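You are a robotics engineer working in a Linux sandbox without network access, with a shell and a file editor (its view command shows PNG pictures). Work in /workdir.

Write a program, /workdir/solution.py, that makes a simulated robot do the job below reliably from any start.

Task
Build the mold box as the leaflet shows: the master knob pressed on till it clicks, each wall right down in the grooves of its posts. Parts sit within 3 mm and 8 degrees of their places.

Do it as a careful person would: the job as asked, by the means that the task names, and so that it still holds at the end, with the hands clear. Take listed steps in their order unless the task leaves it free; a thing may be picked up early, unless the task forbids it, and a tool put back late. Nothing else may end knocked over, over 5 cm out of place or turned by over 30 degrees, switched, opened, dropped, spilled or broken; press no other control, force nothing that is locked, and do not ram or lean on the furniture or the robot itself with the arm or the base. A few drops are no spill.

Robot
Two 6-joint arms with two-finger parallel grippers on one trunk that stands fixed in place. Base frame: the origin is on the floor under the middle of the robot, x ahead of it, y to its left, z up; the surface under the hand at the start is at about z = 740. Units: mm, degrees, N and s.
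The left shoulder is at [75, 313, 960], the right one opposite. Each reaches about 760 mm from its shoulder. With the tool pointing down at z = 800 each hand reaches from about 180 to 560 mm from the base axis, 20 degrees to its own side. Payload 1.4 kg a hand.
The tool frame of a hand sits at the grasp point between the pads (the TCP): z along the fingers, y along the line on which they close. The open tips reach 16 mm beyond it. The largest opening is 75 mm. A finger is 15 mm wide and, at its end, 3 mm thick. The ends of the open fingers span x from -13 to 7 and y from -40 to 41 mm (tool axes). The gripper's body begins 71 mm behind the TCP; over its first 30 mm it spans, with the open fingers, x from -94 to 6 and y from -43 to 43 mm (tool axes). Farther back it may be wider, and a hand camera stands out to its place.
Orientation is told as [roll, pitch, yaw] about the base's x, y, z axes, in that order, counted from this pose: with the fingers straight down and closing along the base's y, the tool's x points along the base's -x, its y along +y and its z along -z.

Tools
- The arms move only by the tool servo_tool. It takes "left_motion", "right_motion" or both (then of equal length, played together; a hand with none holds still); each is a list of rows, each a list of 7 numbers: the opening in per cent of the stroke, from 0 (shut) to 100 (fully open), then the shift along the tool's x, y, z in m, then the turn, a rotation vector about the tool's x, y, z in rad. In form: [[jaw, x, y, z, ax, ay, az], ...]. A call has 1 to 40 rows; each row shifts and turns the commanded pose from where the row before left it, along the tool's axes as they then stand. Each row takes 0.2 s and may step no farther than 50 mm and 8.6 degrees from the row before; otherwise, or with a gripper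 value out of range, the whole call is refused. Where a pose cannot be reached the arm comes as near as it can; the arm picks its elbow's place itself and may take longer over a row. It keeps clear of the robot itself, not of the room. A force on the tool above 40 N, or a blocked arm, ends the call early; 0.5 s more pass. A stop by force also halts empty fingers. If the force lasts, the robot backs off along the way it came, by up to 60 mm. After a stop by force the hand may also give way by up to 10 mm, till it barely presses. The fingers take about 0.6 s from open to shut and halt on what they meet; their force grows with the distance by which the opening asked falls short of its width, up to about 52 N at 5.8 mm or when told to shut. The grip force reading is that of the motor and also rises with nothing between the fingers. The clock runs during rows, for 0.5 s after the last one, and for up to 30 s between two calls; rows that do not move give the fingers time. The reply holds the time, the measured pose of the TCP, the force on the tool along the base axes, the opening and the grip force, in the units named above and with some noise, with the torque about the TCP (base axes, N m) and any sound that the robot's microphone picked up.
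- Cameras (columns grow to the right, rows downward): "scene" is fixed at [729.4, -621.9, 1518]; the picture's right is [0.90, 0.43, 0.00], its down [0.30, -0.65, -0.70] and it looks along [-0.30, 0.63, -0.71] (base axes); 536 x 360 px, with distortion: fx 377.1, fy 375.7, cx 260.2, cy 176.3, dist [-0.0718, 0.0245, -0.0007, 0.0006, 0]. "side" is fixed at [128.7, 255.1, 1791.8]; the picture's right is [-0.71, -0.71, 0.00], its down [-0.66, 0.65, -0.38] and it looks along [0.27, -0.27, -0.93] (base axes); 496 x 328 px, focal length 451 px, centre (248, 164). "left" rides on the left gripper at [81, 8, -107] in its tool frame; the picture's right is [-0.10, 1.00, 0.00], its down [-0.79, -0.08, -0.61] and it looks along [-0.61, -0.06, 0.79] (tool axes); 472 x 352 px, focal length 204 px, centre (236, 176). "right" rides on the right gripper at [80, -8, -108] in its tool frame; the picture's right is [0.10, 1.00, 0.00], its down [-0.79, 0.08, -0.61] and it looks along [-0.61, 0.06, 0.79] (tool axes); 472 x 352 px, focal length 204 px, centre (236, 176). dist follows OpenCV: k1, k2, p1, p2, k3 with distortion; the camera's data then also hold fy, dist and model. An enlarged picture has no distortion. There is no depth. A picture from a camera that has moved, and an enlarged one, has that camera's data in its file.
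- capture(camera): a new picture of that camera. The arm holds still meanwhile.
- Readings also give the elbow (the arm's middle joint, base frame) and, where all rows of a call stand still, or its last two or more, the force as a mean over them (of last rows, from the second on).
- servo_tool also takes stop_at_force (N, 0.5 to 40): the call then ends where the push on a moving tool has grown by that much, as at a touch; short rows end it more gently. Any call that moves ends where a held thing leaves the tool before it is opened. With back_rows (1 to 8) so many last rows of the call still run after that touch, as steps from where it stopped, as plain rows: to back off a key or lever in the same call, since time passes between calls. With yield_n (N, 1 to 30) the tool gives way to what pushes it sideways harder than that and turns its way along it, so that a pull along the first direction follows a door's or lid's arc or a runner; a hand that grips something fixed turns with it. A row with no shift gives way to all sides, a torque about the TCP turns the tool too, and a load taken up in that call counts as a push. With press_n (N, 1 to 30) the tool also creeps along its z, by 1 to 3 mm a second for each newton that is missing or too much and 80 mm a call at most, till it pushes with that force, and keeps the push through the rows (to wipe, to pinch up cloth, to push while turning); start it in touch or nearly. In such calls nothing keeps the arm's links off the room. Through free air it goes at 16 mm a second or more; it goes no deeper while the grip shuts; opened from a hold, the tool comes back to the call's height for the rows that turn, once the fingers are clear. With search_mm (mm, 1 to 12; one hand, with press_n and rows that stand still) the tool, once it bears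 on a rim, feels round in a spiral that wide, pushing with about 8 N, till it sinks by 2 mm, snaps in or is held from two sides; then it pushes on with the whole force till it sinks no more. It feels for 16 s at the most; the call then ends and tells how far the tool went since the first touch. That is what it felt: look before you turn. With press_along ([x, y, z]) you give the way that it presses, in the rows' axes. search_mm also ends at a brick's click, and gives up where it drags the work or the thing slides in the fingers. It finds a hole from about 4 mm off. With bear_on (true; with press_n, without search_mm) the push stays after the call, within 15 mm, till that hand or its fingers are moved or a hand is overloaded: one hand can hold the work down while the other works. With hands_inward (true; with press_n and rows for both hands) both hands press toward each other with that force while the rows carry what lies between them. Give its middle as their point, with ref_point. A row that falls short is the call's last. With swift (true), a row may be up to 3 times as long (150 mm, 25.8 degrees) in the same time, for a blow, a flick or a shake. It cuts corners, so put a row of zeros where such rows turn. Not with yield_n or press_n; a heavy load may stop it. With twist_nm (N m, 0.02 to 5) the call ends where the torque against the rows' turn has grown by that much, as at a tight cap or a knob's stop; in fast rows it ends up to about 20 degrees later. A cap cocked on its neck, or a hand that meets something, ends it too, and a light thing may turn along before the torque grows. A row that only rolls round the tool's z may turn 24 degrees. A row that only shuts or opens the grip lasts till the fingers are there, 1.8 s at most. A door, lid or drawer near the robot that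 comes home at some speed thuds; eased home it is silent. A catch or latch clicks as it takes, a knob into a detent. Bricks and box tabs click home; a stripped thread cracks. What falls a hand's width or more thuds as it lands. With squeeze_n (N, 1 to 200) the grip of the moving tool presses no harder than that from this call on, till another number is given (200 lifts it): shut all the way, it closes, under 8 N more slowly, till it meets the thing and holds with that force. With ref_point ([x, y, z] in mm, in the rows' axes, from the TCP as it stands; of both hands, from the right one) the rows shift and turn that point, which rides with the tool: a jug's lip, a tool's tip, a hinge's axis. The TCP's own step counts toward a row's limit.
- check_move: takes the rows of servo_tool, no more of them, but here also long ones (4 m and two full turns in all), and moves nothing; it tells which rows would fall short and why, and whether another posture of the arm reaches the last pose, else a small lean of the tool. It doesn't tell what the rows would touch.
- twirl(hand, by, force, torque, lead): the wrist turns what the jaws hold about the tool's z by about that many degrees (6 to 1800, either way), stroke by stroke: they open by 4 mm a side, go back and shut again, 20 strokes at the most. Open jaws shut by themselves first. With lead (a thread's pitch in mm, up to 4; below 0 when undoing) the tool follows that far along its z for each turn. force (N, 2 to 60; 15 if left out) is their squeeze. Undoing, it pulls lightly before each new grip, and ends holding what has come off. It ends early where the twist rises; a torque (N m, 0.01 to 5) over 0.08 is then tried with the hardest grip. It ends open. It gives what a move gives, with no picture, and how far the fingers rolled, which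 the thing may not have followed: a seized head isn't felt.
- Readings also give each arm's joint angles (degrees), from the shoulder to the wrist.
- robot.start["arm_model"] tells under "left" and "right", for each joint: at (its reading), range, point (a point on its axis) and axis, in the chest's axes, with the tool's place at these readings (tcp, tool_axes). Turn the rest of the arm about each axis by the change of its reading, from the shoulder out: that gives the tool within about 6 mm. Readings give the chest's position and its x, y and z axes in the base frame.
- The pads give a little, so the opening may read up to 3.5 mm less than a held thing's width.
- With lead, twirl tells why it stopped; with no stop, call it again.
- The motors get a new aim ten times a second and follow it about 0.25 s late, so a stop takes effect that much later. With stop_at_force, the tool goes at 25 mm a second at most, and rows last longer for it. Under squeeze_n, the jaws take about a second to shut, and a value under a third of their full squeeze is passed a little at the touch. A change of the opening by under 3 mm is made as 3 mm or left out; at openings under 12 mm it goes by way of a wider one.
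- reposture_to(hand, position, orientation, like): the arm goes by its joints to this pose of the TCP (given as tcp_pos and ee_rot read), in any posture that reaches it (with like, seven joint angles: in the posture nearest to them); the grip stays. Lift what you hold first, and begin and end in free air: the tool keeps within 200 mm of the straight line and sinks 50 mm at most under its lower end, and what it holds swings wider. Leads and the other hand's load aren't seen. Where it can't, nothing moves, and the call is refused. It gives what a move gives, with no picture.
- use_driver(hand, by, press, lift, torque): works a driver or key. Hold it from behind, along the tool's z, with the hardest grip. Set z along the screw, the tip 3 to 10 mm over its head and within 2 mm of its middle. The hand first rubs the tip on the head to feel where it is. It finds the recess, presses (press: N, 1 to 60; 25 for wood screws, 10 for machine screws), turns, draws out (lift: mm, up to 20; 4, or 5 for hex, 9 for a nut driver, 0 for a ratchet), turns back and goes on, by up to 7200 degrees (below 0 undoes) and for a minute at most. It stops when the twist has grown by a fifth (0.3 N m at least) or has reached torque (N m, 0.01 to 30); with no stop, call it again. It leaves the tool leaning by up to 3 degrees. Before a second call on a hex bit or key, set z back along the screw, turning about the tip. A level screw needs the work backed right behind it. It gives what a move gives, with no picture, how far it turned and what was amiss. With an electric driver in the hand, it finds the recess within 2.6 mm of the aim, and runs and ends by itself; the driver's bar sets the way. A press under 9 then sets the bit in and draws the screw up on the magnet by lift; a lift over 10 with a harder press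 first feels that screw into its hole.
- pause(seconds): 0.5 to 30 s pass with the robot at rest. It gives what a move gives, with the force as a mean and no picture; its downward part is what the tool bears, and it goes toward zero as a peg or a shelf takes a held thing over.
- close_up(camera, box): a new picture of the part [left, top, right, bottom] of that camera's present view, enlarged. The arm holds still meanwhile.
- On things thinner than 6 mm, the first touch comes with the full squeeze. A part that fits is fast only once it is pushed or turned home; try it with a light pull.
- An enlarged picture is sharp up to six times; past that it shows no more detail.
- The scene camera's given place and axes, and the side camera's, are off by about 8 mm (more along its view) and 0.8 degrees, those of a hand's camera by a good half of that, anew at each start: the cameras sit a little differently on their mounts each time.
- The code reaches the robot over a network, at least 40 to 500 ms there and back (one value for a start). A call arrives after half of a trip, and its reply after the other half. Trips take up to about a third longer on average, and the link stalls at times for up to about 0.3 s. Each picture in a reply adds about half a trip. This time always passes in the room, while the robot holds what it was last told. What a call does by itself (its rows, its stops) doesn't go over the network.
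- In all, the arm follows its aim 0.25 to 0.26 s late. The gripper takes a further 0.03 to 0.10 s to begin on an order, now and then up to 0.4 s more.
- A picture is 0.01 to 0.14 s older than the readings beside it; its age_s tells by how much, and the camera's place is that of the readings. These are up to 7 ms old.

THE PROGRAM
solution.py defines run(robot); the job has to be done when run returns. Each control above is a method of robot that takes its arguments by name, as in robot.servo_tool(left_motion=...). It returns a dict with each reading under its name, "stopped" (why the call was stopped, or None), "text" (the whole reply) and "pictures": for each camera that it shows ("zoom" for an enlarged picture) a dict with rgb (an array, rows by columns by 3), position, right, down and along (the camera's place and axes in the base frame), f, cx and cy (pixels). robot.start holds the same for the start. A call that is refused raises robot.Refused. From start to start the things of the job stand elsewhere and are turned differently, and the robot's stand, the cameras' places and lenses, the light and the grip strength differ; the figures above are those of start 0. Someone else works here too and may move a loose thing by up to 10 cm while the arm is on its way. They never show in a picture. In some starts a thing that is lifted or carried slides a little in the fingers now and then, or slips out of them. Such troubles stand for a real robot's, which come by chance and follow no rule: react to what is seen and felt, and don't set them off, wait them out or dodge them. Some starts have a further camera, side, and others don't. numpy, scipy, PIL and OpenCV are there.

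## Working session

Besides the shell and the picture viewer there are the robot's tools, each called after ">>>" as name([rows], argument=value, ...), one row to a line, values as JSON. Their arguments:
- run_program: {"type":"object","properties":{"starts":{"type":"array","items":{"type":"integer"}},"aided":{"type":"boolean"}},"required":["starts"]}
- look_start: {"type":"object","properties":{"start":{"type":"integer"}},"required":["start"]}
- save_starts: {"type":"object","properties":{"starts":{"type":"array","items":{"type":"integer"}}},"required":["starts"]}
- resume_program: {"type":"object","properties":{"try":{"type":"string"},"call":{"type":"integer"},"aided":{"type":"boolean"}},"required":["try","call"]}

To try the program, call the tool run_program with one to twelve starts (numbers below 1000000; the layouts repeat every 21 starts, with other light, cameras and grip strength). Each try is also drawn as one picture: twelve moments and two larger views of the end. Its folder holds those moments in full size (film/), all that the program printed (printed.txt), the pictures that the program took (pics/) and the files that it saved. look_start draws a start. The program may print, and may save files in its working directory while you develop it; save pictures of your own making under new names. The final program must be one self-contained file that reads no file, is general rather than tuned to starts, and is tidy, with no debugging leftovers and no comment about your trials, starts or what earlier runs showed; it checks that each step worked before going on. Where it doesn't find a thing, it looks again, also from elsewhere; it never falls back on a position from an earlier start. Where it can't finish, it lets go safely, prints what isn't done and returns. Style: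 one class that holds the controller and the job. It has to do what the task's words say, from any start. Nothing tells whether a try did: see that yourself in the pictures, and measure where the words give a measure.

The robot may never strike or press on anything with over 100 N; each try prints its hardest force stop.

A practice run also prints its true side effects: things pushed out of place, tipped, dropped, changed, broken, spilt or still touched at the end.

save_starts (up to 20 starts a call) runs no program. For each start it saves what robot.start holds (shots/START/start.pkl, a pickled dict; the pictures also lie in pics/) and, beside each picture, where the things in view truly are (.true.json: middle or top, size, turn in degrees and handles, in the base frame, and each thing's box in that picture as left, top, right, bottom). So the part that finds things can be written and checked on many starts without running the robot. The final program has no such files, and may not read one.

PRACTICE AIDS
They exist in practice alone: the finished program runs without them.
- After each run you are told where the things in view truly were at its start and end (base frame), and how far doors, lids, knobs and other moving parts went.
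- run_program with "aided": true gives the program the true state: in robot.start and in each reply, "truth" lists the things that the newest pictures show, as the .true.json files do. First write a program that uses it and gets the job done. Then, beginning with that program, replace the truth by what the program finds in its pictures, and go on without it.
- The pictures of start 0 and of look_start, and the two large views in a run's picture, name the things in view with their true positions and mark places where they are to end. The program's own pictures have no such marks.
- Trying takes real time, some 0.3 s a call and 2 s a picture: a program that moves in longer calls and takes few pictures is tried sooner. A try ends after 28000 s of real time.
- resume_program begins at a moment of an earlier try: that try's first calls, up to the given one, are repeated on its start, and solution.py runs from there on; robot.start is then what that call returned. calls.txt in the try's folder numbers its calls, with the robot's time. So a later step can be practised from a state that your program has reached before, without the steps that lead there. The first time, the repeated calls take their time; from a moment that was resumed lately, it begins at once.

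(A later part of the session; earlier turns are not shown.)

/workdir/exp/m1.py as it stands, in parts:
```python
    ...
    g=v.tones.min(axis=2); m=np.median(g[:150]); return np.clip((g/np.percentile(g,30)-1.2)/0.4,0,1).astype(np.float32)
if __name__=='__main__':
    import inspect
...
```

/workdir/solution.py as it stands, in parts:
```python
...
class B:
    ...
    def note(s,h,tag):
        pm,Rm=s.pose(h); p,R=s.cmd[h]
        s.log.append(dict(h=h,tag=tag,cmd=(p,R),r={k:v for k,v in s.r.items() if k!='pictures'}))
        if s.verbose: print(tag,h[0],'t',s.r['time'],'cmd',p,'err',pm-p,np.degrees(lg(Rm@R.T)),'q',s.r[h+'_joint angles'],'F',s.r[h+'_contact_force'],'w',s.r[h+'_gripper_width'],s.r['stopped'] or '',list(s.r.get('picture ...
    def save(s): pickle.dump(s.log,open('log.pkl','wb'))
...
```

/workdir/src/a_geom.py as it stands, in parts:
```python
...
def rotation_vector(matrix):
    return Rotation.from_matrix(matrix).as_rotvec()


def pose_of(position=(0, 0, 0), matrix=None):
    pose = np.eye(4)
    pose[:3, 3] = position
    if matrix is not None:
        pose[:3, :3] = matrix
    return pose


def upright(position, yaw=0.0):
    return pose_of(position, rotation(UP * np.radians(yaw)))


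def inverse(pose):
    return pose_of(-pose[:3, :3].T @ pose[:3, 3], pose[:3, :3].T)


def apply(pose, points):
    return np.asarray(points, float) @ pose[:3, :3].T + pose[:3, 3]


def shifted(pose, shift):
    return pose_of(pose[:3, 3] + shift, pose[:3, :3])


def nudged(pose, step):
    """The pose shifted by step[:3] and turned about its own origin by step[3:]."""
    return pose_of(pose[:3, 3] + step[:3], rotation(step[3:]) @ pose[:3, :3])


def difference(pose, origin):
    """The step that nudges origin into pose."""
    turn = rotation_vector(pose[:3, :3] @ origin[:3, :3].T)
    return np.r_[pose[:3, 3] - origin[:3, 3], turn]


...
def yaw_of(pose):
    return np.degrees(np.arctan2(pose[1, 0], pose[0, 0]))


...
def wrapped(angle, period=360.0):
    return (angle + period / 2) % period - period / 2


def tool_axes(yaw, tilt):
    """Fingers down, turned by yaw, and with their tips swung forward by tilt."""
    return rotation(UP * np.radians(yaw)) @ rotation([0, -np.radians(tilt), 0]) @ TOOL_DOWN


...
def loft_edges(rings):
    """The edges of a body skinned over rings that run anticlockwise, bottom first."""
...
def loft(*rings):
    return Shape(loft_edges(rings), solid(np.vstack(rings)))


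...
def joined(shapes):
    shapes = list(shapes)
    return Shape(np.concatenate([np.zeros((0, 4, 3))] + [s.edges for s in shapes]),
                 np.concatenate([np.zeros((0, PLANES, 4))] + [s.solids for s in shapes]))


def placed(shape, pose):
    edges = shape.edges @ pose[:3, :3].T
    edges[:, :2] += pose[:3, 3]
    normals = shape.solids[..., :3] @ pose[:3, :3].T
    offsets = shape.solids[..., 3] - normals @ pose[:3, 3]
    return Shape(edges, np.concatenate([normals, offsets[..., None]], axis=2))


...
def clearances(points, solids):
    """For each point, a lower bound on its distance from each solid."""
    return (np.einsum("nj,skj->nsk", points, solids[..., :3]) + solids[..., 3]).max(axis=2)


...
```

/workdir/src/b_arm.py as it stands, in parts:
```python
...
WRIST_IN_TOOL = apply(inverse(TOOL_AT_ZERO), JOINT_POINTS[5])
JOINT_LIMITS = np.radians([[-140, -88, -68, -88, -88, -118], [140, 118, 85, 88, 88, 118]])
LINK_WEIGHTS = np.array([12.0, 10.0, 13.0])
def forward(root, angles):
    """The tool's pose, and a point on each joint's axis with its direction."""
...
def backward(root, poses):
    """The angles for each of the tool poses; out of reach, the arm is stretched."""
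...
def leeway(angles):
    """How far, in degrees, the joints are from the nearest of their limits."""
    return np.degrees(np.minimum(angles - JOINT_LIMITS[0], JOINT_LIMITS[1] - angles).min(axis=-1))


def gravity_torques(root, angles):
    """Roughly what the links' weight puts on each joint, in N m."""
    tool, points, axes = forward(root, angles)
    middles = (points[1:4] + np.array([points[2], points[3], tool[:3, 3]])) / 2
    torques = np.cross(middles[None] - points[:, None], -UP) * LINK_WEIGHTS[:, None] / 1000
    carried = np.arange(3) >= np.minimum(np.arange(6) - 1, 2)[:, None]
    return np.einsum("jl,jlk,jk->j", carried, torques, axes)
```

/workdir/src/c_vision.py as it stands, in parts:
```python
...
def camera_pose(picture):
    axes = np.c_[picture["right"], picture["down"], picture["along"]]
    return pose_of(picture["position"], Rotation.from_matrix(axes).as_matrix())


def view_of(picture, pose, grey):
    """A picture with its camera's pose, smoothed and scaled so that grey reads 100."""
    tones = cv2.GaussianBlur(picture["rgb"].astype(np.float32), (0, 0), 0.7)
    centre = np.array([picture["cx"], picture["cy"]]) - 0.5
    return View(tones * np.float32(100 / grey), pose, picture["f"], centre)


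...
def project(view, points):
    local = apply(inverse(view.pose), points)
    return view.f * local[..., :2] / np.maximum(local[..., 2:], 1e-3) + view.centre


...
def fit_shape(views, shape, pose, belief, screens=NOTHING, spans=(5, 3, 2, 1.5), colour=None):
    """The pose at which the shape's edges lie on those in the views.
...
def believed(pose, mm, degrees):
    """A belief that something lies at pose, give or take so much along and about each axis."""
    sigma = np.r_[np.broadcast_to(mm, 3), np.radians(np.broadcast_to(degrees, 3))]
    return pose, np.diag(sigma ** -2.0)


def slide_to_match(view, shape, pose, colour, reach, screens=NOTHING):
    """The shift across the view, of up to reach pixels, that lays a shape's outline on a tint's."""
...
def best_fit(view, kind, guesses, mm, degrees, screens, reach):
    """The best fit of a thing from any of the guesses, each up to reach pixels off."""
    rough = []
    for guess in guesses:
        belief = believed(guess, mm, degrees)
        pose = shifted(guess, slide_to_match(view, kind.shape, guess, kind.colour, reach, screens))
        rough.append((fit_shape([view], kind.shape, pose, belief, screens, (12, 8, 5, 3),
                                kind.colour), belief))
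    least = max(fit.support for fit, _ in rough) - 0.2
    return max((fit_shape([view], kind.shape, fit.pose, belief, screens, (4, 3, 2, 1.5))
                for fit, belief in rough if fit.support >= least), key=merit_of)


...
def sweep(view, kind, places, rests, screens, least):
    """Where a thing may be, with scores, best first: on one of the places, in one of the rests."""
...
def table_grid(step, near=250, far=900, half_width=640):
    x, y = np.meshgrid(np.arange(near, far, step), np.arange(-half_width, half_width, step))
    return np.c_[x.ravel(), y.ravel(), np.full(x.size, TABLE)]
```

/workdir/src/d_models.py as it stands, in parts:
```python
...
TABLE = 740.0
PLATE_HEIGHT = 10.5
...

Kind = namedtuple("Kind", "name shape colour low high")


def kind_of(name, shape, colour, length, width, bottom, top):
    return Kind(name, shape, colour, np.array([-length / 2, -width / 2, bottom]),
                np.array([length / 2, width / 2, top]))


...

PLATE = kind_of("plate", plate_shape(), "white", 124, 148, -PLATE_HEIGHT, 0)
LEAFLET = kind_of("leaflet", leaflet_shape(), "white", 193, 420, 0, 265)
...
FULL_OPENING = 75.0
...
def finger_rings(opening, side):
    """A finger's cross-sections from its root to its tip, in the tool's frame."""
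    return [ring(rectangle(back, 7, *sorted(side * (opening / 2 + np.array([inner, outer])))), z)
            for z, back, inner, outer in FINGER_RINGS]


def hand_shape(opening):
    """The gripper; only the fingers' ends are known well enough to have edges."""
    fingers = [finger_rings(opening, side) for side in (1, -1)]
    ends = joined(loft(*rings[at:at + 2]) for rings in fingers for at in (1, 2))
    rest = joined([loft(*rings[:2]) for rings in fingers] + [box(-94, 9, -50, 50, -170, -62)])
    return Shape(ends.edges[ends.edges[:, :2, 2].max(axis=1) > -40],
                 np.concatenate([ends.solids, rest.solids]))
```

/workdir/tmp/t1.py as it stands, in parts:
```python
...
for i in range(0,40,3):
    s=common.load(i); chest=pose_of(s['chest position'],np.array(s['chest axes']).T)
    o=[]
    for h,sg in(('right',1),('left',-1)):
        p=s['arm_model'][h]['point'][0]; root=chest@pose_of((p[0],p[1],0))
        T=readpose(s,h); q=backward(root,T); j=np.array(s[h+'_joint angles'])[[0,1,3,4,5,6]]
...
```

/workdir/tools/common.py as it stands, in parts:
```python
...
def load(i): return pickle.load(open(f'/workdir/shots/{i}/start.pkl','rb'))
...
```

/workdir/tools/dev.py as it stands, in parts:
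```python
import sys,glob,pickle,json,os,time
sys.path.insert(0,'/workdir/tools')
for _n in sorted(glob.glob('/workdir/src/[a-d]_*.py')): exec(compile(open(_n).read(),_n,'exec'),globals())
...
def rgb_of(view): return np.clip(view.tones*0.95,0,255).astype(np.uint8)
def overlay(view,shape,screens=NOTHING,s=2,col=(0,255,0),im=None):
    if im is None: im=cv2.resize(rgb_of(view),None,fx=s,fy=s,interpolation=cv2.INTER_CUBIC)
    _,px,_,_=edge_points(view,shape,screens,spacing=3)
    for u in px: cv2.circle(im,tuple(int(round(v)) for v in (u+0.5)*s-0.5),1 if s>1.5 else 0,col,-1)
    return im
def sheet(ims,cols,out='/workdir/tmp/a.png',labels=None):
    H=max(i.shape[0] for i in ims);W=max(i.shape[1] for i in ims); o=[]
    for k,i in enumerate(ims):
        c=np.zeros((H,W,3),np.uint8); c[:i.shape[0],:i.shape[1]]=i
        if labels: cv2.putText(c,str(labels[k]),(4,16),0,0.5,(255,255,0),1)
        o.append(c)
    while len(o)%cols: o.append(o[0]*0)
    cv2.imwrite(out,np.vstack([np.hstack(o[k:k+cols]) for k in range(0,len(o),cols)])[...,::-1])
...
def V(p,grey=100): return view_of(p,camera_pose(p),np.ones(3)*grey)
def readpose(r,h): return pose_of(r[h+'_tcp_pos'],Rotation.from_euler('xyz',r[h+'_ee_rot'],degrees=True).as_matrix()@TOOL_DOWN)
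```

View /workdir/tmp/a.png

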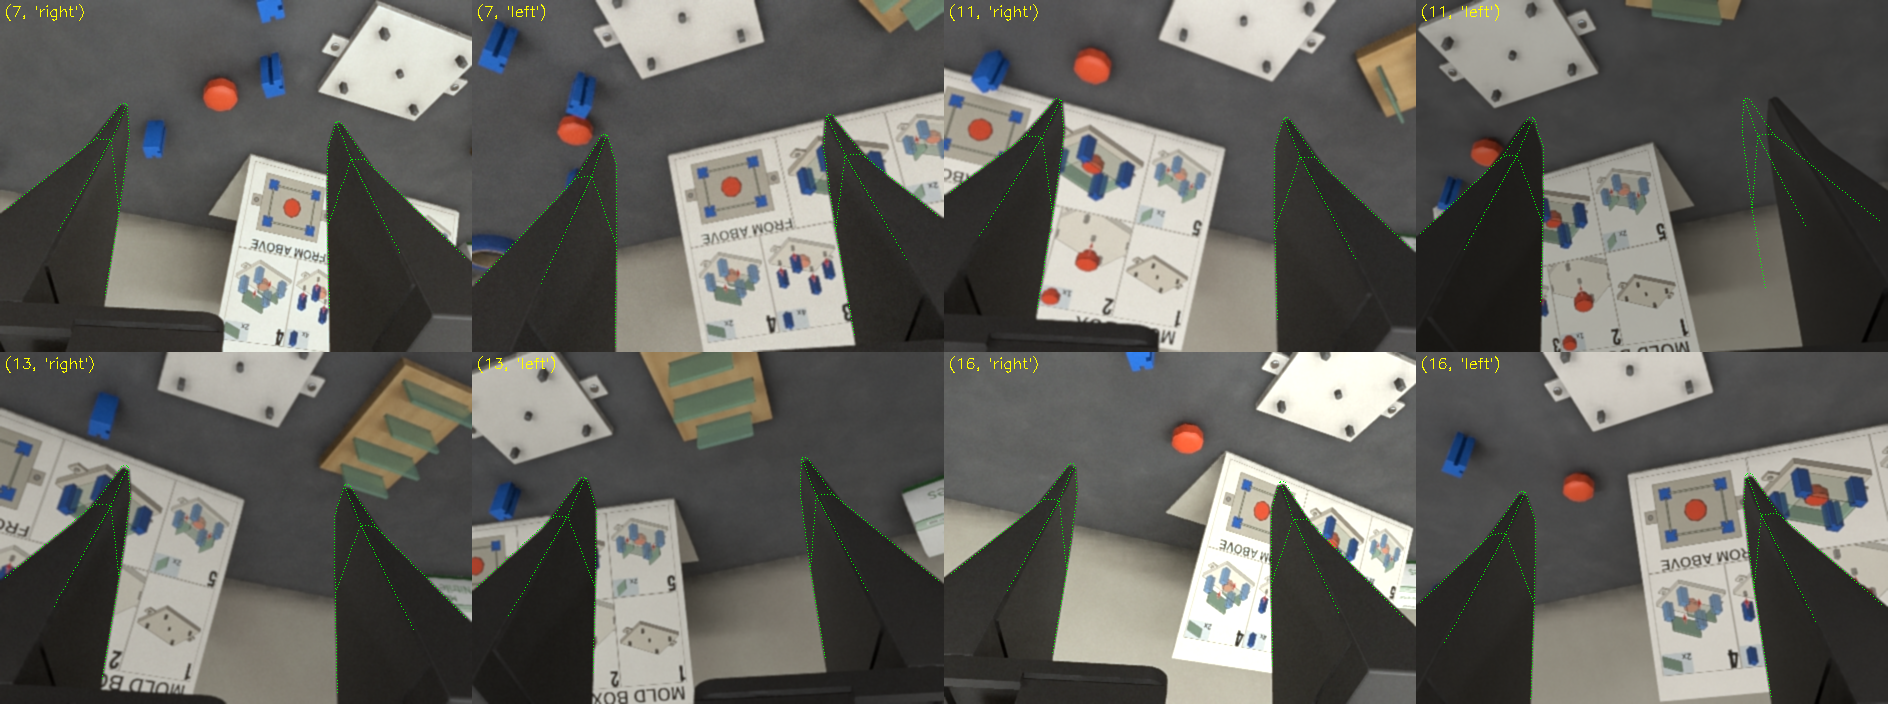

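```bash
cd /workdir && python3 - <<'EOF'
s=open('src/d_models.py').read()
old=s[s.index('def hand_shape'):]
new='''def hand_shape(opening):
    """The gripper; only the fingers' ends are known well enough to have edges."""
    fingers = [finger_rings(opening, side) for side in (1, -1)]
    edges = np.concatenate([loft_edges(rings[1:]) for rings in fingers])
    pieces = [loft(*rings[at:at + 2]) for rings in fingers for at in range(3)]
    return Shape(edges[edges[:, :2, 2].max(axis=1) > -40],
                 joined(pieces + [box(-94, 9, -50, 50, -170, -62)]).solids)


def lattice(low, high, step):
    """Points on the faces of a box."""
    axes = [np.linspace(a, b, int(np.ceil((b - a) / step)) + 1) for a, b in zip(low, high)]
    points = np.array(list(product(*axes)))
    return points[((points == low) | (points == high)).any(axis=1)]


def hand_points(opening):
    """Points over the fingers, and over the rest of the hand with its camera."""
    fingers = []
    for side in (1, -1):
        rings = np.array(finger_rings(opening, side))
        for first, last, count in zip(rings[:-1], rings[1:], (2, 5, 5)):
            for section in np.linspace(first, last, count + 1)[1:]:
                across = int(np.ptp(section[:, 0]) / 10) + 2
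                fingers += [np.linspace(section[0], section[1], across),
                            np.linspace(section[3], section[2], across)]
    body = [lattice((-94, -62, -105), (9, 62, -68), 22), lattice((-85, -42, -210), (0, 42, -125), 45),
            lattice((62, -28, -135), (102, 28, -92), 22), lattice((15, -8, -125), (60, 8, -100), 25)]
    return np.vstack(fingers), np.vstack(body)
'''
s=s.replace(old,new)
open('src/d_models.py','w').write(s)
EOF
cat > src/e_control.py <<'EOF'


# ---------------------------------------------------------------------------
# The controller and the job.
# ---------------------------------------------------------------------------

# An arm's errors: six joint offsets, six sags per N m, and a nudge of its camera about the TCP.
ERROR_MEAN = np.r_[np.zeros(6), np.radians([0, 0, 0.2, 0.1, 0.3, 0]), np.zeros(6)]
ERROR_SPREAD = np.r_[np.radians([2.5] * 6 + [0.01, 0.1, 0.1, 0.2, 0.3, 0.1]), [0.7] * 3,
                     np.radians([0.5] * 3)]
MODEL_SPREAD = np.r_[[0.3] * 3, np.radians([0.08] * 3)]
BACKLASH = np.radians(0.1)


class Setback(Exception):
    """A step did not work."""


class MoldBox:
    """Builds the mold box with two soft arms, by what their hand cameras see."""

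    def __init__(self, robot):
        self.robot, self.reply = robot, robot.start
        self.arms = [self.new_arm("right", -1), self.new_arm("left", 1)]
        self.plate = None
        self.things = []
        self.sightings = []

    def new_arm(self, name, side):
        start = self.robot.start
        chest = pose_of(start["chest position"], np.array(start["chest axes"]).T)
        x, y, _ = start["arm_model"][name]["point"][0]
        picture = start["pictures"][name]
        arm = SimpleNamespace(name=name, side=side, root=upright(apply(chest, (x, y, 0))),
                              errors=ERROR_MEAN.copy(), jaw=FULL_OPENING, held=None, hold=None)
        arm.aim = self.reading(arm)
        arm.told_mount = arm.mount = inverse(arm.aim) @ camera_pose(picture)
        arm.grey = np.full(3, 100.0)
        arm.frame = view_of(picture, arm.mount, arm.grey)
        return arm

    # -- Where a hand is ----------------------------------------------------

    def reading(self, arm):
        """The tool's pose as the motors tell it."""
        turn = Rotation.from_euler("xyz", self.reply[arm.name + "_ee_rot"], degrees=True)
        return pose_of(self.reply[arm.name + "_tcp_pos"], turn.as_matrix() @ TOOL_DOWN)

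    def opening(self, arm):
        return self.reply[arm.name + "_gripper_width"]

    def joint_errors(self, arm, angles):
        return arm.errors[:6] + arm.errors[6:12] * gravity_torques(arm.root, angles)

    def tool(self, arm, reading=None):
        """The tool's true pose at a reading, by default the latest."""
        angles = backward(arm.root, self.reading(arm) if reading is None else reading)
        return forward(arm.root, angles + self.joint_errors(arm, angles))[0]

    def angles_for(self, arm, pose):
        """The motors' angles that put the tool at a true pose."""
        true = backward(arm.root, pose)
        return true - self.joint_errors(arm, true - arm.errors[:6])

    def reading_for(self, arm, pose):
        return forward(arm.root, self.angles_for(arm, pose))[0]

    def mount(self, arm):
        """The camera's true pose on the tool."""
        return nudged(np.eye(4), arm.errors[12:]) @ arm.mount

    def calibrate(self):
        """Fits both arms' errors and the plate's place to all sightings of the plate."""
        size = len(ERROR_MEAN)
        for _ in range(3):
            information = np.diag(np.r_[ERROR_SPREAD, ERROR_SPREAD, 100, 100, 1] ** -2.0)
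            pull = information @ np.r_[np.concatenate([ERROR_MEAN - arm.errors
                                                       for arm in self.arms]), 0, 0, 0]
            for seen in self.sightings:
                arm = self.arms[seen.arm]
                tool, points, axes = forward(
                    arm.root, seen.angles + arm.errors[:6] + arm.errors[6:12] * seen.torques)
                plate = tool @ self.mount(arm) @ seen.plate
                miss = difference(self.plate.pose, plate)
                joints = np.c_[np.cross(axes, plate[:3, 3] - points), axes].T
                own = tool[:3, :3].T
                shifts = np.c_[own, np.zeros((3, 3))].T
                turns = np.c_[np.cross(own, plate[:3, 3] - tool[:3, 3]), own].T
                rates = np.zeros((6, len(pull)))
                rates[:, seen.arm * size:][:, :size] = np.c_[joints, joints * seen.torques,
                                                             shifts, turns]
                rates[[0, 1, 5], [-3, -2, -1]] = -1
                weight = np.linalg.inv(seen.noise + np.outer(joints[:, 0], joints[:, 0])
                                       * BACKLASH ** 2)
                information += rates.T @ weight @ rates
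                pull += rates.T @ weight @ miss
            step = np.linalg.solve(information, pull)
            for index, arm in enumerate(self.arms):
                arm.errors = arm.errors + step[index * size:][:size]
            self.plate.pose = nudged(self.plate.pose, np.r_[step[-3:-1], 0, 0, 0, step[-1]])

    # -- Moving -------------------------------------------------------------

    def send(self, arm, aims, **options):
        """Plays one row for each aim; tells whether the arm followed to the last."""
        for first in range(0, len(aims), 40):
            rows = []
            for aim in aims[first:first + 40]:
                step = inverse(arm.aim) @ aim
                rows.append([float(value) for value in (100 * arm.jaw / FULL_OPENING,
                             *step[:3, 3] / 1000, *rotation_vector(step[:3, :3]))])
                arm.aim = aim
            self.reply = self.robot.servo_tool(**{arm.name + "_motion": rows}, **options)
            off, turned = gap(self.reading(arm), arm.aim)
            log("send", arm.name, len(rows), options, difference(self.reading(arm), arm.aim)[:3], self.reply[arm.name + "_contact_force"], self.reply["stopped"], level=1)  # DBG
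            if self.reply["stopped"] or off > 15 or turned > 4:
                arm.aim = self.reading(arm)
                return False
        return True

    def glide(self, arm, *aims, pace=20.0, **options):
        """Goes through the aims in straight lines, by at most pace mm a row."""
        path = [arm.aim]
        for aim in aims:
            start, step = path[-1], difference(aim, path[-1])
            count = int(max(gap(aim, start) / np.array([pace, 5.0]))) + 1
            path += [nudged(start, step * share) for share in np.linspace(0, 1, count + 1)[1:]]
        return self.send(arm, path[1:], **options)

    def set_jaw(self, arm, opening):
        arm.jaw = float(np.clip(opening, 0, FULL_OPENING))
        self.send(arm, [arm.aim] * 3)

    def obstacles(self, without=None):
        things = [thing for thing in self.things if thing is not without
                  and all(thing is not arm.held for arm in self.arms)]
        return [(thing.kind, self.place_of(thing)) for thing in things]

    def place_of(self, thing):
        return self.plate.pose @ thing.pose if thing.seat else thing.pose

    def clearance(self, points, poses, obstacles):
        """For each pose of the points, how near they come to the table or an obstacle."""
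        cloud = points @ np.swapaxes(poses[:, :3, :3], 1, 2) + poses[:, None, :3, 3]
        nearest = cloud[..., 2] - TABLE
        for kind, pose in obstacles:
            local = apply(inverse(pose), cloud)
            close = ((local > kind.low - 30) & (local < kind.high + 45)).all(axis=2)
            nearest[close] = np.minimum(
                nearest[close], clearances(local[close], kind.shape.solids).min(axis=1))
        return nearest.min(axis=1)

    def route(self, arm, stops):
        """True poses and aims along a way through the stops, by the joints."""
        angles = np.array([np.clip(self.angles_for(arm, stop), *JOINT_LIMITS) for stop in stops])
        path = []
        for first, last in zip(angles[:-1], angles[1:]):
            way = [forward(arm.root, between)[0] for between in np.linspace(first, last, 9)]
            longest = np.max([gap(*pair) for pair in zip(way[1:], way)], axis=0)
            count = int(8 * max(longest / [30.0, 6.0])) + 1
            path += list(np.linspace(first, last, count + 1)[1:])
        aims = [forward(arm.root, between)[0] for between in path]
        return np.array([self.tool(arm, aim) for aim in aims]), aims

    def travel(self, arm, goal):
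        """Takes the hand, with what it holds, over everything to a pose in free air."""
        for other in self.arms:
            if other is not arm:
                self.park(other)
        self.fly(arm, goal)

    def fly(self, arm, goal):
        start = self.tool(arm, arm.aim)
        points = np.vstack(hand_points(max(arm.jaw, self.opening(arm))))
        if arm.held:
            points = np.vstack([points, apply(arm.hold, lattice(arm.held.kind.low,
                                                                arm.held.kind.high, 12))])
        obstacles = self.obstacles()
        margin = min(15.0, self.clearance(points, np.array([start, goal]), obstacles).min() - 1)
        ready = pose_of((380, 180 * arm.side, 960), tool_axes(0, 15))
        for detour, lift in product(([], [ready]), (0, 25, 50, 90, 140)):
            level = max(start[2, 3], goal[2, 3]) + lift
            high = [shifted(pose, UP * (min(level - pose[2, 3], 40 + lift))) for pose in (start, goal)]
            poses, aims = self.route(arm, [start, high[0], *detour, high[1], goal])
            if self.clearance(points, poses, obstacles).min() >= margin:
                if not self.send(arm, aims):
                    raise Setback(f"the {arm.name} arm was stopped on its way")
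                return
        raise Setback(f"no free way for the {arm.name} hand")

    def park(self, arm):
        aside = pose_of((280, 450 * arm.side, 1000), tool_axes(0, 0))
        if gap(self.tool(arm), aside)[0] > 50:
            self.fly(arm, aside)
EOF
cat > src/f_see.py <<'EOF'

    # -- Seeing -------------------------------------------------------------

    def look(self, arm, points=None):
        """A picture from a hand, enlarged about the points if any are given."""
        if points is None:
            picture = self.robot.capture(camera=arm.name)["pictures"][arm.name]
        else:
            frame = arm.frame._replace(pose=self.tool(arm) @ self.mount(arm))
            size = np.array(frame.tones.shape[1::-1], float)
            pixels = np.clip(project(frame, points), 0, size)
            half = size * np.clip((np.ptp(pixels, axis=0) / size).max(), 1 / 6, 1) / 2
            middle = np.clip((pixels.min(axis=0) + pixels.max(axis=0)) / 2, half, size - half)
            frame_box = [float(edge) for edge in np.r_[middle - half, middle + half]]
            picture = self.robot.close_up(camera=arm.name, box=frame_box)["pictures"]["zoom"]
        arm.seen_from = camera_pose(picture) @ inverse(arm.told_mount)
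        return view_of(picture, self.tool(arm, arm.seen_from) @ self.mount(arm), arm.grey)

    def around(self, kind, pose, margin):
        return apply(pose, list(product(*zip(kind.low - margin, kind.high + margin))))

    def screens(self, arm, view, *without):
        """All that may hide something in a view, but for the things named."""
        tool = view.pose @ inverse(self.mount(arm))
        shapes = [placed(hand_shape(self.opening(arm)), tool)]
        for thing in self.things:
            if not any(thing is other for other in without):
                pose = tool @ arm.hold if thing is arm.held else self.place_of(thing)
                shapes.append(placed(thing.kind.shape, pose))
        return joined(shapes)

    def sight_fingers(self, arm):
        """Finds how the camera sits on the hand, and what colour it gives the table."""
        picture = self.robot.capture(camera=arm.name)["pictures"][arm.name]["rgb"]
        rows, columns = picture.shape[:2]
        arm.grey = np.median(picture[:rows // 3, columns // 8:-columns // 8], axis=(0, 1))
        hand = Kind("hand", hand_shape(self.opening(arm)), "dark", (-30, -65, -35), (7, 65, 25))
        view = self.look(arm, apply(self.tool(arm), list(product(*zip(hand.low, hand.high)))))
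        view = view._replace(pose=arm.told_mount)
        fits = []
        for depth in (-12, -6, 0, 6, 12):
            pose = pose_of(view.pose[:3, 2] * depth)
            pose = shifted(pose, slide_to_match(view, hand.shape, pose, hand.colour, 40))
            fits.append(fit_shape([view], hand.shape, pose, believed(np.eye(4), 6, 0.3),
                                  spans=(12, 8, 5, 3, 2, 2), colour=hand.colour))
        fit = max(fits, key=merit_of)
        show("fingers", view, hand.shape, fit)  # DBG
        if fit.support < 0.6:
            return False
        arm.mount = inverse(fit.pose) @ arm.told_mount
        return True

    def note_plate(self, arm, view, fit):
        """Learns from a sighting of the plate; returns the view from where it truly was taken."""
        angles = backward(arm.root, arm.seen_from)
        noise = 4 * np.linalg.inv(fit.information + believed(fit.pose, 50, 10)[1])
        self.sightings.append(SimpleNamespace(
            arm=self.arms.index(arm), angles=angles, torques=gravity_torques(arm.root, angles),
            plate=inverse(view.pose) @ fit.pose, noise=noise + np.diag(MODEL_SPREAD ** 2)))
        log("plate", arm.name, round(fit.support, 2), fit.count, "miss", difference(fit.pose, self.plate.pose) * [1, 1, 1, 57.3, 57.3, 57.3], "sig", np.sqrt(np.diag(noise)) * [1, 1, 1, 57.3, 57.3, 57.3], level=1)  # DBG
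        self.calibrate()
        return view._replace(pose=self.plate.pose @ inverse(fit.pose) @ view.pose)

    def find_plate(self, arm):
        """The first sighting of the plate by a hand."""
        wide = self.look(arm)
        screens = self.screens(arm, wide, self.plate)
        rests = [upright(UP * PLATE_HEIGHT, yaw) for yaw in range(-90, 90, 15)]
        for _, rough in sweep(wide, PLATE, table_grid(8), rests, screens, 0.5)[:3]:
            guesses = [shifted(rest, rough[:3, 3] * [1, 1, 0] + UP * TABLE) for rest in rests]
            fit = best_fit(wide, PLATE, guesses, 30, 6, screens, 10)
            if fit.support > 0.5:
                view = self.look(arm, self.around(PLATE, fit.pose, 25))
                fit = best_fit(view, PLATE, [fit.pose], 10, 4, screens, 6)
                show("first plate", view, PLATE.shape, fit, screens)  # DBG
            if fit.support > 0.7:
                if self.plate is None:
                    self.plate = self.add(PLATE, upright(np.r_[fit.pose[:2, 3], TABLE + PLATE_HEIGHT],
                                                         yaw_of(fit.pose)))
                if abs(wrapped(yaw_of(fit.pose) - yaw_of(self.plate.pose))) > 90:
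                    fit = fit._replace(pose=fit.pose @ upright((0, 0, 0), 180))
                self.note_plate(arm, view, fit)
                return True
        return False

    def sight_plate(self, arm, rough=False):
        """A view of the plate from where it truly was taken, or None."""
        view = self.look(arm, self.around(PLATE, self.plate.pose, 25 if rough else 12))
        screens = self.screens(arm, view, self.plate)
        belief = believed(self.plate.pose, 4, 1)
        fit = fit_shape([view], PLATE.shape, self.plate.pose, belief, screens, (6, 4, 3, 2, 1.5))
        if rough or fit.support < 0.75:
            fit = max(fit, best_fit(view, PLATE, [self.plate.pose], 15, 3, screens, 30), key=merit_of)
        show("plate", view, PLATE.shape, fit, screens)  # DBG
        return self.note_plate(arm, view, fit) if fit.support > 0.65 and fit.count > 40 else None

    def add(self, kind, pose):
        self.things.append(SimpleNamespace(kind=kind, pose=pose, seat=None))
        return self.things[-1]

    def viewpoint(self, arm, target, yaw, tilt, distance):
        """A tool pose, within reach or None, whose camera sees the target beside the fingers."""
        axes = tool_axes(yaw, tilt)
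        ray = np.array([-0.3, 0, 0.954])
        pose = pose_of(target - axes @ (arm.mount[:3, 3] + distance * ray), axes)
        return pose if leeway(self.angles_for(arm, pose)) > 2 else None

    def lookouts(self, arm):
        """Poses high over the near part of the table."""
        return [pose_of((x, y * arm.side, 1050), tool_axes(-yaw * arm.side, tilt))
                for x, y, yaw, tilt in ((400, 150, 15, 15), (430, 150, 15, 38), (350, 300, 0, 0),
                                        (450, 330, 0, 25), (380, 80, 30, 0), (400, 380, -20, 15))]

    def learn_arm(self, arm):
        """Calibrates an arm on the plate, from far and from near."""
        for pose in self.lookouts(arm):
            self.travel(arm, pose)
            if self.sight_fingers(arm) and self.find_plate(arm):
                break
        else:
            raise Setback(f"the {arm.name} hand does not see the plate")
        away = self.plate.pose[:2, 3] - arm.root[:2, 3]
        heading, seen = np.degrees(np.arctan2(away[1], away[0])), 0
        for turn, tilt, distance in ((0, 25, 330), (40, 25, 310), (0, 35, 280), (-40, 25, 310),
                                     (0, 5, 330), (75, 15, 330), (-75, 15, 330)):
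            pose = self.viewpoint(arm, self.plate.pose[:3, 3], heading + turn, tilt, distance)
            if pose is not None:
                self.travel(arm, pose)
                seen += self.sight_plate(arm, rough=True) is not None
        if seen < 2:
            raise Setback(f"the {arm.name} arm could not be calibrated")
EOF
cat > src/z_run.py <<'EOF'

    def build(self):
        for arm in self.arms:
            self.learn_arm(arm)
        for arm in self.arms:
            for k, pose in enumerate(self.lookouts(arm)[:4]):
                self.travel(arm, pose)
                STORE[arm.name, k] = (self.look(arm), self.tool(arm))
        STORE['plate'] = self.plate.pose
        log(self.plate.pose[:3, 3], yaw_of(self.plate.pose))
        for arm in self.arms: log(np.degrees(arm.errors[:12]), arm.errors[12:15], np.degrees(arm.errors[15:]))


def run(robot):
    MoldBox(robot).build()
EOF
cat > tools/devtail.py <<'EOF'


import pickle as _pickle, traceback as _traceback, time as _time
np.set_printoptions(precision=2, suppress=True, linewidth=220)
STORE = {}; _LOG = []; _CALLS = []; _SHOWN = []; REPLAY = False
def log(*a, level=0):
    _LOG.append(f"{level} [{len(_CALLS)}] " + " ".join(str(np.round(x, 2)) if isinstance(x, float) else str(x) for x in a))
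def show(name, view, shape, fit, screens=NOTHING):
    log("fit", name, round(float(fit.support), 2), fit.count, level=2)
    if REPLAY: _SHOWN.append((len(_CALLS), name, view, shape, fit, screens))
class _Recorder:
    def __init__(s, robot):
        s._r = robot; s.start = robot.start; s.Refused = robot.Refused
    def __getattr__(s, name):
        def call(**kw):
            try: r = getattr(s._r, name)(**kw)
            except s.Refused as e:
                _CALLS.append((name, kw, str(e))); raise
            _CALLS.append((name, kw, r)); return r
        return call
_real_run = run
def run(robot):
    t0 = _time.process_time()
    try: _real_run(_Recorder(robot))
    except Exception:
        log(_traceback.format_exc()); print("EXC", _traceback.format_exc()[-160:])
    log("cpu", _time.process_time() - t0)
    if not REPLAY:
        _pickle.dump((dict(robot.start), _CALLS), open("calls.pkl", "wb"))
        _pickle.dump({k: (tuple(tuple(x) if isinstance(x, View) else x for x in v) if isinstance(v, tuple) else v) for k, v in STORE.items()}, open("store.pkl", "wb"))
        open("log.txt", "w").write("\n".join(_LOG) + "\n")
EOF
cat > tools/build.py <<'EOF'
import sys,glob
final='final' in sys.argv
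extra=[a for a in sys.argv[1:] if a.endswith('.py')]
t=''.join(open(n).read() for n in sorted(glob.glob('/workdir/src/[a-z]_*.py')))
if final: t=''.join(l for l in t.splitlines(True) if not l.rstrip().endswith('# DBG'))
else: t+=''.join('\n'+open(e).read() for e in extra)+open('/workdir/tools/devtail.py').read()
open('/workdir/solution.py','w').write(t); compile(t,'solution.py','exec'); print(len(t.splitlines()),'lines')
EOF
cat > tools/replay.py <<'EOF'
"""replay(run, own=True, upto=None): runs that run's solution (or the current one) on its recorded replies."""
import sys; sys.path.insert(0,'/workdir/tools')
from dev import *
class End(BaseException): pass
class Fake:
    class Refused(Exception): pass
    def __init__(s,start,calls,upto): s.start=start; s.calls=calls[:upto]; s.i=0
    def __getattr__(s,name):
        def call(**kw):
            if s.i>=len(s.calls) or s.calls[s.i][0]!=name: raise End(s.i)
            r=s.calls[s.i][2]; s.i+=1
            if isinstance(r,str): raise s.Refused(r)
            return r
        return call
def rundir(run): return sorted(glob.glob(f'/workdir/runs/*{run}'))[-1]
def replay(run,own=True,upto=None,patch=None):
    d=rundir(run); start,calls=pickle.load(open(d+'/calls.pkl','rb'))
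    g={}; f=d+'/solution.py' if own else '/workdir/solution.py'; exec(compile(open(f).read(),f,'exec'),g); g['REPLAY']=True
    init=g['MoldBox'].__init__
    def keep(self,robot): g['job']=self; init(self,robot)
    g['MoldBox'].__init__=keep
    if patch: patch(g)
    try: g['run'](Fake(start,calls,upto))
    except End as e: print('replay ended at call',e,'of',len(calls))
    return g
def draw(shown,cols=4,s=1.0,plain=False):
    sheet([cv2.resize(rgb_of(v),None,fx=s,fy=s,interpolation=cv2.INTER_CUBIC) if plain else overlay(v,placed(sh,f.pose),scr,s=s) for i,n,v,sh,f,scr in shown],cols,labels=[f'{i} {n} {f.support:.2f} {f.count}' for i,n,v,sh,f,scr in shown])
if __name__=='__main__':
    # replay.py RUN FIRST LAST [name filter] [cols] [scale]
    a=sys.argv; g=replay(a[1],upto=int(a[3])+1)
    sh=[x for x in g['_SHOWN'] if int(a[2])<=x[0]<=int(a[3]) and (len(a)<5 or any(k in x[1] for k in a[4].split(',')))]
    print(len(sh),'fits'); draw(sh[-16:],int(a[5]) if len(a)>5 else 4,float(a[6]) if len(a)>6 else 1.0)
EOF
python3 tools/build.py
```

```text
935 lines
```

>>> run_program(starts=[11,19])

```text
start 11: the program ran to its end; ended at 13 s after 12 calls; force stops 0; side effects: none; picture: runs/010_start11/film.png
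truly, at the start (base frame, mm): corner post middle [442.0, -180.0, 765.0], turned -39.0 degrees; corner post middle [534.0, -251.0, 765.0], turned -80.0 degrees; corner post middle [699.0, -298.0, 765.0], turned 40.0 degrees; corner post middle [541.0, -495.0, 765.0], turned 79.0 degrees; long mold wall middle [411.0, 213.0, 769.0], turned -120.0 degrees; short mold wall middle [449.0, 191.0, 769.0], turned -120.0 degrees; long mold wall middle [487.0, 169.0, 769.0], turned -120.0 degrees; short mold wall middle [525.0, 146.0, 769.0], turned -120.0 degrees; master knob middle [645.0, -184.0, 755.0], turned -27.0 degrees; wall holder middle [468.0, 180.0, 748.0], turned -120.0 degrees
truly, at the end (base frame, mm): corner post middle [442.0, -180.0, 765.0], turned -39.0 degrees; corner post middle [534.0, -251.0, 765.0], turned -80.0 degrees; corner post middle [699.0, -298.0, 765.0], turned 40.0 degrees; corner post middle [541.0, -495.0, 765.0], turned 79.0 degrees; long mold wall middle [411.0, 213.0, 769.0], turned -120.0 degrees; short mold wall middle [449.0, 191.0, 769.0], turned -120.0 degrees; long mold wall middle [487.0, 169.0, 769.0], turned -120.0 degrees; short mold wall middle [525.0, 146.0, 769.0], turned -120.0 degrees; master knob middle [645.0, -184.0, 755.0], turned -27.0 degrees; wall holder middle [468.0, 180.0, 748.0], turned -120.0 degrees
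EXC   File "solution.py", line 751, in fly
    raise Setback(f"the {arm.name} arm was stopped on its way")
<run_path>.Setback: the right arm was stopped on its way

start 19: the program ran to its end; ended at 15 s after 14 calls; force stops 0; side effects: none; picture: runs/010_start19/film.png
truly, at the start (base frame, mm): corner post middle [395.0, 54.0, 765.0], turned -170.0 degrees; corner post middle [485.0, -167.0, 765.0], turned 148.0 degrees; corner post middle [703.0, -136.0, 765.0], turned -77.0 degrees; corner post middle [758.0, -108.0, 765.0], turned -160.0 degrees; long mold wall middle [381.0, 371.0, 769.0], turned -124.0 degrees; short mold wall middle [417.0, 347.0, 769.0], turned -124.0 degrees; long mold wall middle [454.0, 322.0, 769.0], turned -124.0 degrees; short mold wall middle [491.0, 298.0, 769.0], turned -124.0 degrees; master knob middle [531.0, -38.0, 755.0], turned -93.0 degrees; wall holder middle [436.0, 334.0, 748.0], turned -124.0 degrees
truly, at the end (base frame, mm): corner post middle [395.0, 54.0, 765.0], turned -170.0 degrees; corner post middle [485.0, -167.0, 765.0], turned 148.0 degrees; corner post middle [703.0, -136.0, 765.0], turned -77.0 degrees; corner post middle [758.0, -108.0, 765.0], turned -160.0 degrees; long mold wall middle [381.0, 371.0, 769.0], turned -124.0 degrees; short mold wall middle [417.0, 347.0, 769.0], turned -124.0 degrees; long mold wall middle [454.0, 322.0, 769.0], turned -124.0 degrees; short mold wall middle [491.0, 298.0, 769.0], turned -124.0 degrees; master knob middle [531.0, -38.0, 755.0], turned -93.0 degrees; wall holder middle [436.0, 334.0, 748.0], turned -124.0 degrees
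EXC   File "solution.py", line 751, in fly
    raise Setback(f"the {arm.name} arm was stopped on its way")
<run_path>.Setback: the right arm was stopped on its way
```

```bash
cd /workdir && for d in runs/010*; do grep -v "send" $d/log.txt | grep -v "fit plate"; done
```

```text
2 [3] fit fingers 0.9 152
2 [5] fit first plate 0.5 371
2 [6] fit first plate 0.25 327
2 [9] fit fingers 0.9 146
2 [11] fit first plate 0.22 419
0 [12] Traceback (most recent call last):
  File "solution.py", line 928, in run
    try: _real_run(_Recorder(robot))
         ~~~~~~~~~^^^^^^^^^^^^^^^^^^
  File "solution.py", line 904, in run
    MoldBox(robot).build()
    ~~~~~~~~~~~~~~~~~~~~^^
  File "solution.py", line 893, in build
    self.learn_arm(arm)
    ~~~~~~~~~~~~~~^^^^^
  File "solution.py", line 875, in learn_arm
    self.travel(arm, pose)
    ~~~~~~~~~~~^^^^^^^^^^^
  File "solution.py", line 734, in travel
    self.fly(arm, goal)
    ~~~~~~~~^^^^^^^^^^^
  File "solution.py", line 751, in fly
    raise Setback(f"the {arm.name} arm was stopped on its way")
<run_path>.Setback: the right arm was stopped on its way

0 [12] cpu 3.88
2 [4] fit fingers 0.89 158
2 [6] fit first plate 0.54 406
2 [7] fit first plate 0.19 411
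2 [10] fit fingers 0.88 151
2 [12] fit first plate 0.51 429
2 [13] fit first plate 0.22 412
0 [14] Traceback (most recent call last):
  File "solution.py", line 928, in run
    try: _real_run(_Recorder(robot))
         ~~~~~~~~~^^^^^^^^^^^^^^^^^^
  File "solution.py", line 904, in run
    MoldBox(robot).build()
    ~~~~~~~~~~~~~~~~~~~~^^
  File "solution.py", line 893, in build
    self.learn_arm(arm)
    ~~~~~~~~~~~~~~^^^^^
  File "solution.py", line 875, in learn_arm
    self.travel(arm, pose)
    ~~~~~~~~~~~^^^^^^^^^^^
  File "solution.py", line 734, in travel
    self.fly(arm, goal)
    ~~~~~~~~^^^^^^^^^^^
  File "solution.py", line 751, in fly
    raise Setback(f"the {arm.name} arm was stopped on its way")
<run_path>.Setback: the right arm was stopped on its way

0 [14] cpu 3.82
```

```bash
cd /workdir && grep send runs/010_start11/log.txt; python3 tools/replay.py 010_start11 0 12 "" 5 0.8; wc -l src/*
```

```text
1 [1] send right 18 {} [-0.31 -0.77  2.56] [-2.0, 0.0, -1.3] None
1 [7] send right 6 {} [-1.    1.1  -1.23] [1.4, 1.9, 2.1] None
1 [12] send right 9 {} [15.04 14.   -6.3 ] [-1.4, 0.0, -1.2] None
EXC r/runs/010_start11/solution.py", line 751, in fly
    raise Setback(f"the {arm.name} arm was stopped on its way")
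Setback: the right arm was stopped on its way

5 fits
  176 src/a_geom.py
   59 src/b_arm.py
  230 src/c_vision.py
   99 src/d_models.py
  194 src/e_control.py
  131 src/f_see.py
   15 src/z_run.py
  904 total
```

View /workdir/tmp/a.png

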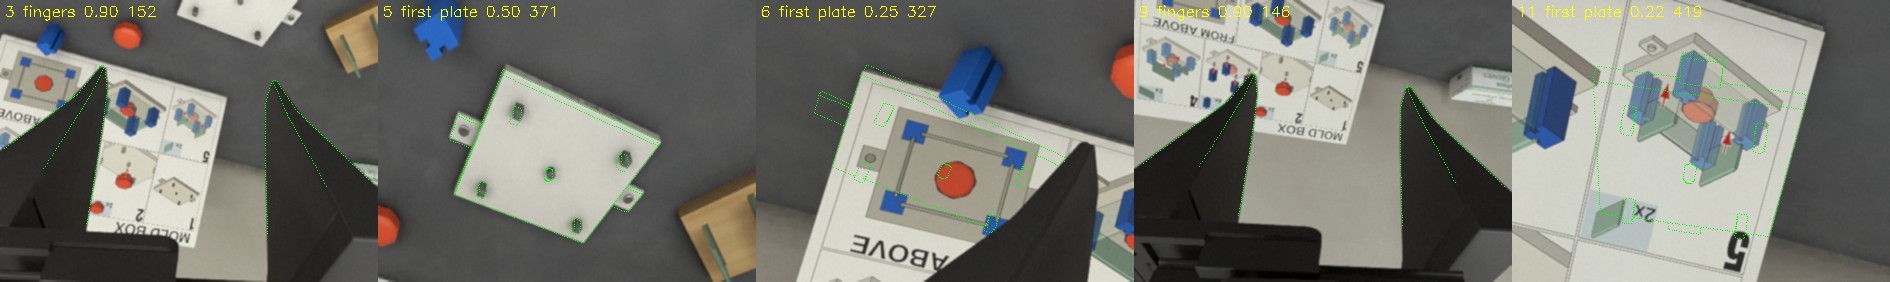

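```bash
cd /workdir && python3 - <<'EOF'
import sys; sys.path.insert(0,'/workdir/tools')
from dev import *
s,c=pickle.load(open('runs/010_start11/calls.pkl','rb'))
print(np.array(c[11][1]['right_motion'])*[1,1e3,1e3,1e3,57.3,57.3,57.3]); print(c[11][2]['text'])
L=pickle.load(open('runs/009_start11/log.pkl','rb'))
for l in L: print(l['h'],l['cmd'][0],np.array(l['r'][l['h']+'_tcp_pos'])-l['cmd'][0],l['r'][l['h']+'_joint angles'])
EOF
```

```text
[[100.     0.01  -0.    -0.01   0.     0.01  -0.  ]
 [100.    12.88 -23.31  -2.62   1.84   5.47   1.28]
 [100.    13.47 -22.25  -3.45   1.48   5.51   1.53]
 [100.    14.06 -21.11  -4.22   1.1    5.53   1.76]
 [100.    14.64 -19.91  -4.95   0.72   5.54   1.95]
 [100.    15.21 -18.65  -5.62   0.32   5.53   2.12]
 [100.    15.76 -17.36  -6.25  -0.09   5.5    2.25]
 [100.    16.29 -16.04  -6.81  -0.5    5.46   2.36]
 [100.     0.     0.     0.     0.     0.     0.  ]]
time: 12.7
left_tcp_pos: [277.3, 441.7, 962.4]
left_ee_rot: [0.7, 0.3, 0.1]
left_contact_force: [-0.5, -1.3, -0.2]
left_ft_torque: [0.01, 0.0, 0.0]
left_gripper_width: 75.0
left_grasp_force: 0.0
left_joint angles: [-28.1, 5.6, 0.0, 102.7, 71.6, 90.8, -28.0]
left_elbow: [100.0, 322.0, 1223.0]
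right_tcp_pos: [367.2, -286.0, 1046.5]
right_ee_rot: [-0.9, -6.0, 2.0]
right_contact_force: [-1.4, 0.0, -1.2]
right_ft_torque: [-0.04, -0.02, -0.02]
right_gripper_width: 75.0
right_grasp_force: 0.2
right_joint angles: [3.0, 14.3, 0.0, 72.3, 87.4, 91.0, 1.0]
right_elbow: [145.2, -295.3, 1216.0]
right hand out of reach, approached as far as the arm can: row 8 (row 8: joint 4 at its end (1 is at the shoulder); short by 21.0 mm and 5.0 degrees)
right joints allow a turn about the tool's z of: [120.0, -120.0]
chest position: [0.1, 0.1, 959.9]
chest axes: [[1.0, 0.0, 0.0], [0.0, 1.0, 0.0], [0.0, 0.0, 1.0]]
right [ 270. -460. 1000.] [-1.2 -1.5 -0.9] [-32.4, 5.8, 0.0, 94.1, 79.8, 90.2, -32.4]
left [ 270.  460. 1000.] [-1.7 -0.2 -0.3] [-32.2, 5.8, 0.0, 94.0, 80.1, 90.2, -32.4]
right [ 400. -150. 1050.] [ 0.9 -1.   0.7] [23.6, 21.2, 0.0, 62.2, 81.7, 92.2, 8.4]
right [ 430. -150. 1060.] [ 0.6  0.5 -1.2] [23.6, 3.3, 0.0, 89.3, 48.4, 95.4, 6.9]
right [ 330. -300. 1040.] [ 4.2  8.4 -1.4] [1.7, 9.2, 0.0, 80.8, 87.3, 90.1, 1.0]
right [ 450. -330. 1040.] [2.6 6.9 5.2] [-3.7, 12.4, 0.0, 77.4, 62.8, 88.3, -3.6]
right [ 270. -460. 1000.] [10.3  6.7 -3.4] [-30.8, 5.2, 0.0, 95.0, 77.6, 88.5, -31.6]
left [ 400.  150. 1050.] [-0.2  2.5  0.3] [23.4, 21.0, 0.0, 62.5, 81.7, 92.0, 8.1]
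left [ 430.  150. 1060.] [ 0.1 -0.1 -1.2] [23.5, 2.8, 0.0, 89.9, 47.9, 95.3, 6.8]
left [ 330.  300. 1040.] [ 6.  -9.6  0.6] [1.8, 9.3, 0.0, 80.1, 87.5, 89.9, 0.7]
left [ 450.  330. 1040.] [  4.4 -11.    7.3] [-3.3, 12.5, 0.0, 76.9, 62.8, 87.8, -3.5]
left [ 270.  460. 1000.] [ 14.  -10.2  -2.6] [-30.1, 5.2, 0.0, 94.7, 77.5, 88.1, -31.0]
```

```bash
cd /workdir && python3 - <<'EOF'
def sub(f,a,b):
    s=open(f).read(); assert s.count(a)==1,(f,a,s.count(a)); open(f,'w').write(s.replace(a,b))
sub('src/b_arm.py',"[[-140, -88, -68, -88, -88, -118], [140, 118, 85, 88, 88, 118]]","[[-140, -87, -68, -177, -87, -117], [140, 117, 84, -3, 87, 117]]")
sub('src/c_vision.py','''    rough = []
    for guess in guesses:
        belief = believed(guess, mm, degrees)
        pose = shifted(guess, slide_to_match(view, kind.shape, guess, kind.colour, reach, screens))
        rough.append((fit_shape([view], kind.shape, pose, belief, screens, (12, 8, 5, 3),
                                kind.colour), belief))
''','''    rough = []
    for guess, shape in product(guesses, kind.outlines):
        belief = believed(guess, mm, degrees)
        pose = shifted(guess, slide_to_match(view, shape, guess, kind.colour, reach, screens))
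        rough.append((fit_shape([view], shape, pose, belief, screens, (12, 8, 5, 3), kind.colour),
                      belief))
''')
sub('src/d_models.py','''Kind = namedtuple("Kind", "name shape colour low high")


def kind_of(name, shape, colour, length, width, bottom, top):
    return Kind(name, shape, colour, np.array([-length / 2, -width / 2, bottom]),
                np.array([length / 2, width / 2, top]))
''','''Kind = namedtuple("Kind", "name shape colour low high outlines")


def kind_of(name, shape, colour, length, width, bottom, top, *lit_parts):
    """A kind of thing; in the shade, its colour may show on a lit part alone."""
    return Kind(name, shape, colour, np.array([-length / 2, -width / 2, bottom]),
                np.array([length / 2, width / 2, top]), (shape, *lit_parts))
''')
sub('src/d_models.py','''"white", 124, 148, -PLATE_HEIGHT, 0)''','''"white", 124, 148, -PLATE_HEIGHT, 0,
                box(-62, 62, -74, 74, -0.2, 0))''')
sub('src/f_see.py','''        hand = Kind("hand", hand_shape(self.opening(arm)), "dark", (-30, -65, -35), (7, 65, 25))
        view = self.look(arm, apply(self.tool(arm), list(product(*zip(hand.low, hand.high)))))
''','''        hand = kind_of("hand", hand_shape(self.opening(arm)), "dark", 30, 130, -30, 25)
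        view = self.look(arm, self.around(hand, self.tool(arm), 0))
''')
sub('src/f_see.py','''        return [pose_of((x, y * arm.side, 1050), tool_axes(-yaw * arm.side, tilt))
                for x, y, yaw, tilt in ((400, 150, 15, 15), (430, 150, 15, 38), (350, 300, 0, 0),
                                        (450, 330, 0, 25), (380, 80, 30, 0), (400, 380, -20, 15))]
''','''        poses = [pose_of((x, y * arm.side, z), tool_axes(-yaw * arm.side, tilt))
                 for x, y, z, yaw, tilt in ((400, 150, 1040, 15, 18), (430, 150, 1050, 15, 40),
                                            (340, 300, 990, 0, 3), (450, 330, 1040, 0, 25),
                                            (370, 60, 980, 35, 5), (400, 400, 1020, -25, 15))]
        return [pose for pose in poses if leeway(self.angles_for(arm, pose)) > 0]
''')
sub('src/e_control.py','''        start = self.tool(arm, arm.aim)
''','''        if leeway(self.angles_for(arm, goal)) < -2:
            raise Setback(f"a pose is out of the {arm.name} arm's reach")
        start = self.tool(arm, arm.aim)
''')
sub('src/e_control.py','''pose_of((280, 450 * arm.side, 1000), tool_axes(0, 0))''','''pose_of((280, 450 * arm.side, 980), tool_axes(0, 5))''')
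EOF
cat > tools/ed.py <<'EOF'
def sub(f,a,b):
    f='/workdir/src/'+f if '/' not in f else f
    s=open(f).read(); assert s.count(a)==1,(f,a[:60],s.count(a)); open(f,'w').write(s.replace(a,b))
def cut(f,a,b,new):
    """replace from a up to (not including) b (or the end)"""
    f='/workdir/src/'+f if '/' not in f else f
    s=open(f).read(); assert s.count(a)==1,(f,a,s.count(a)); i=s.index(a); j=len(s) if b is None else s.index(b,i+1); open(f,'w').write(s[:i]+new+s[j:])
EOF
python3 tools/build.py
```

```text
941 lines
```

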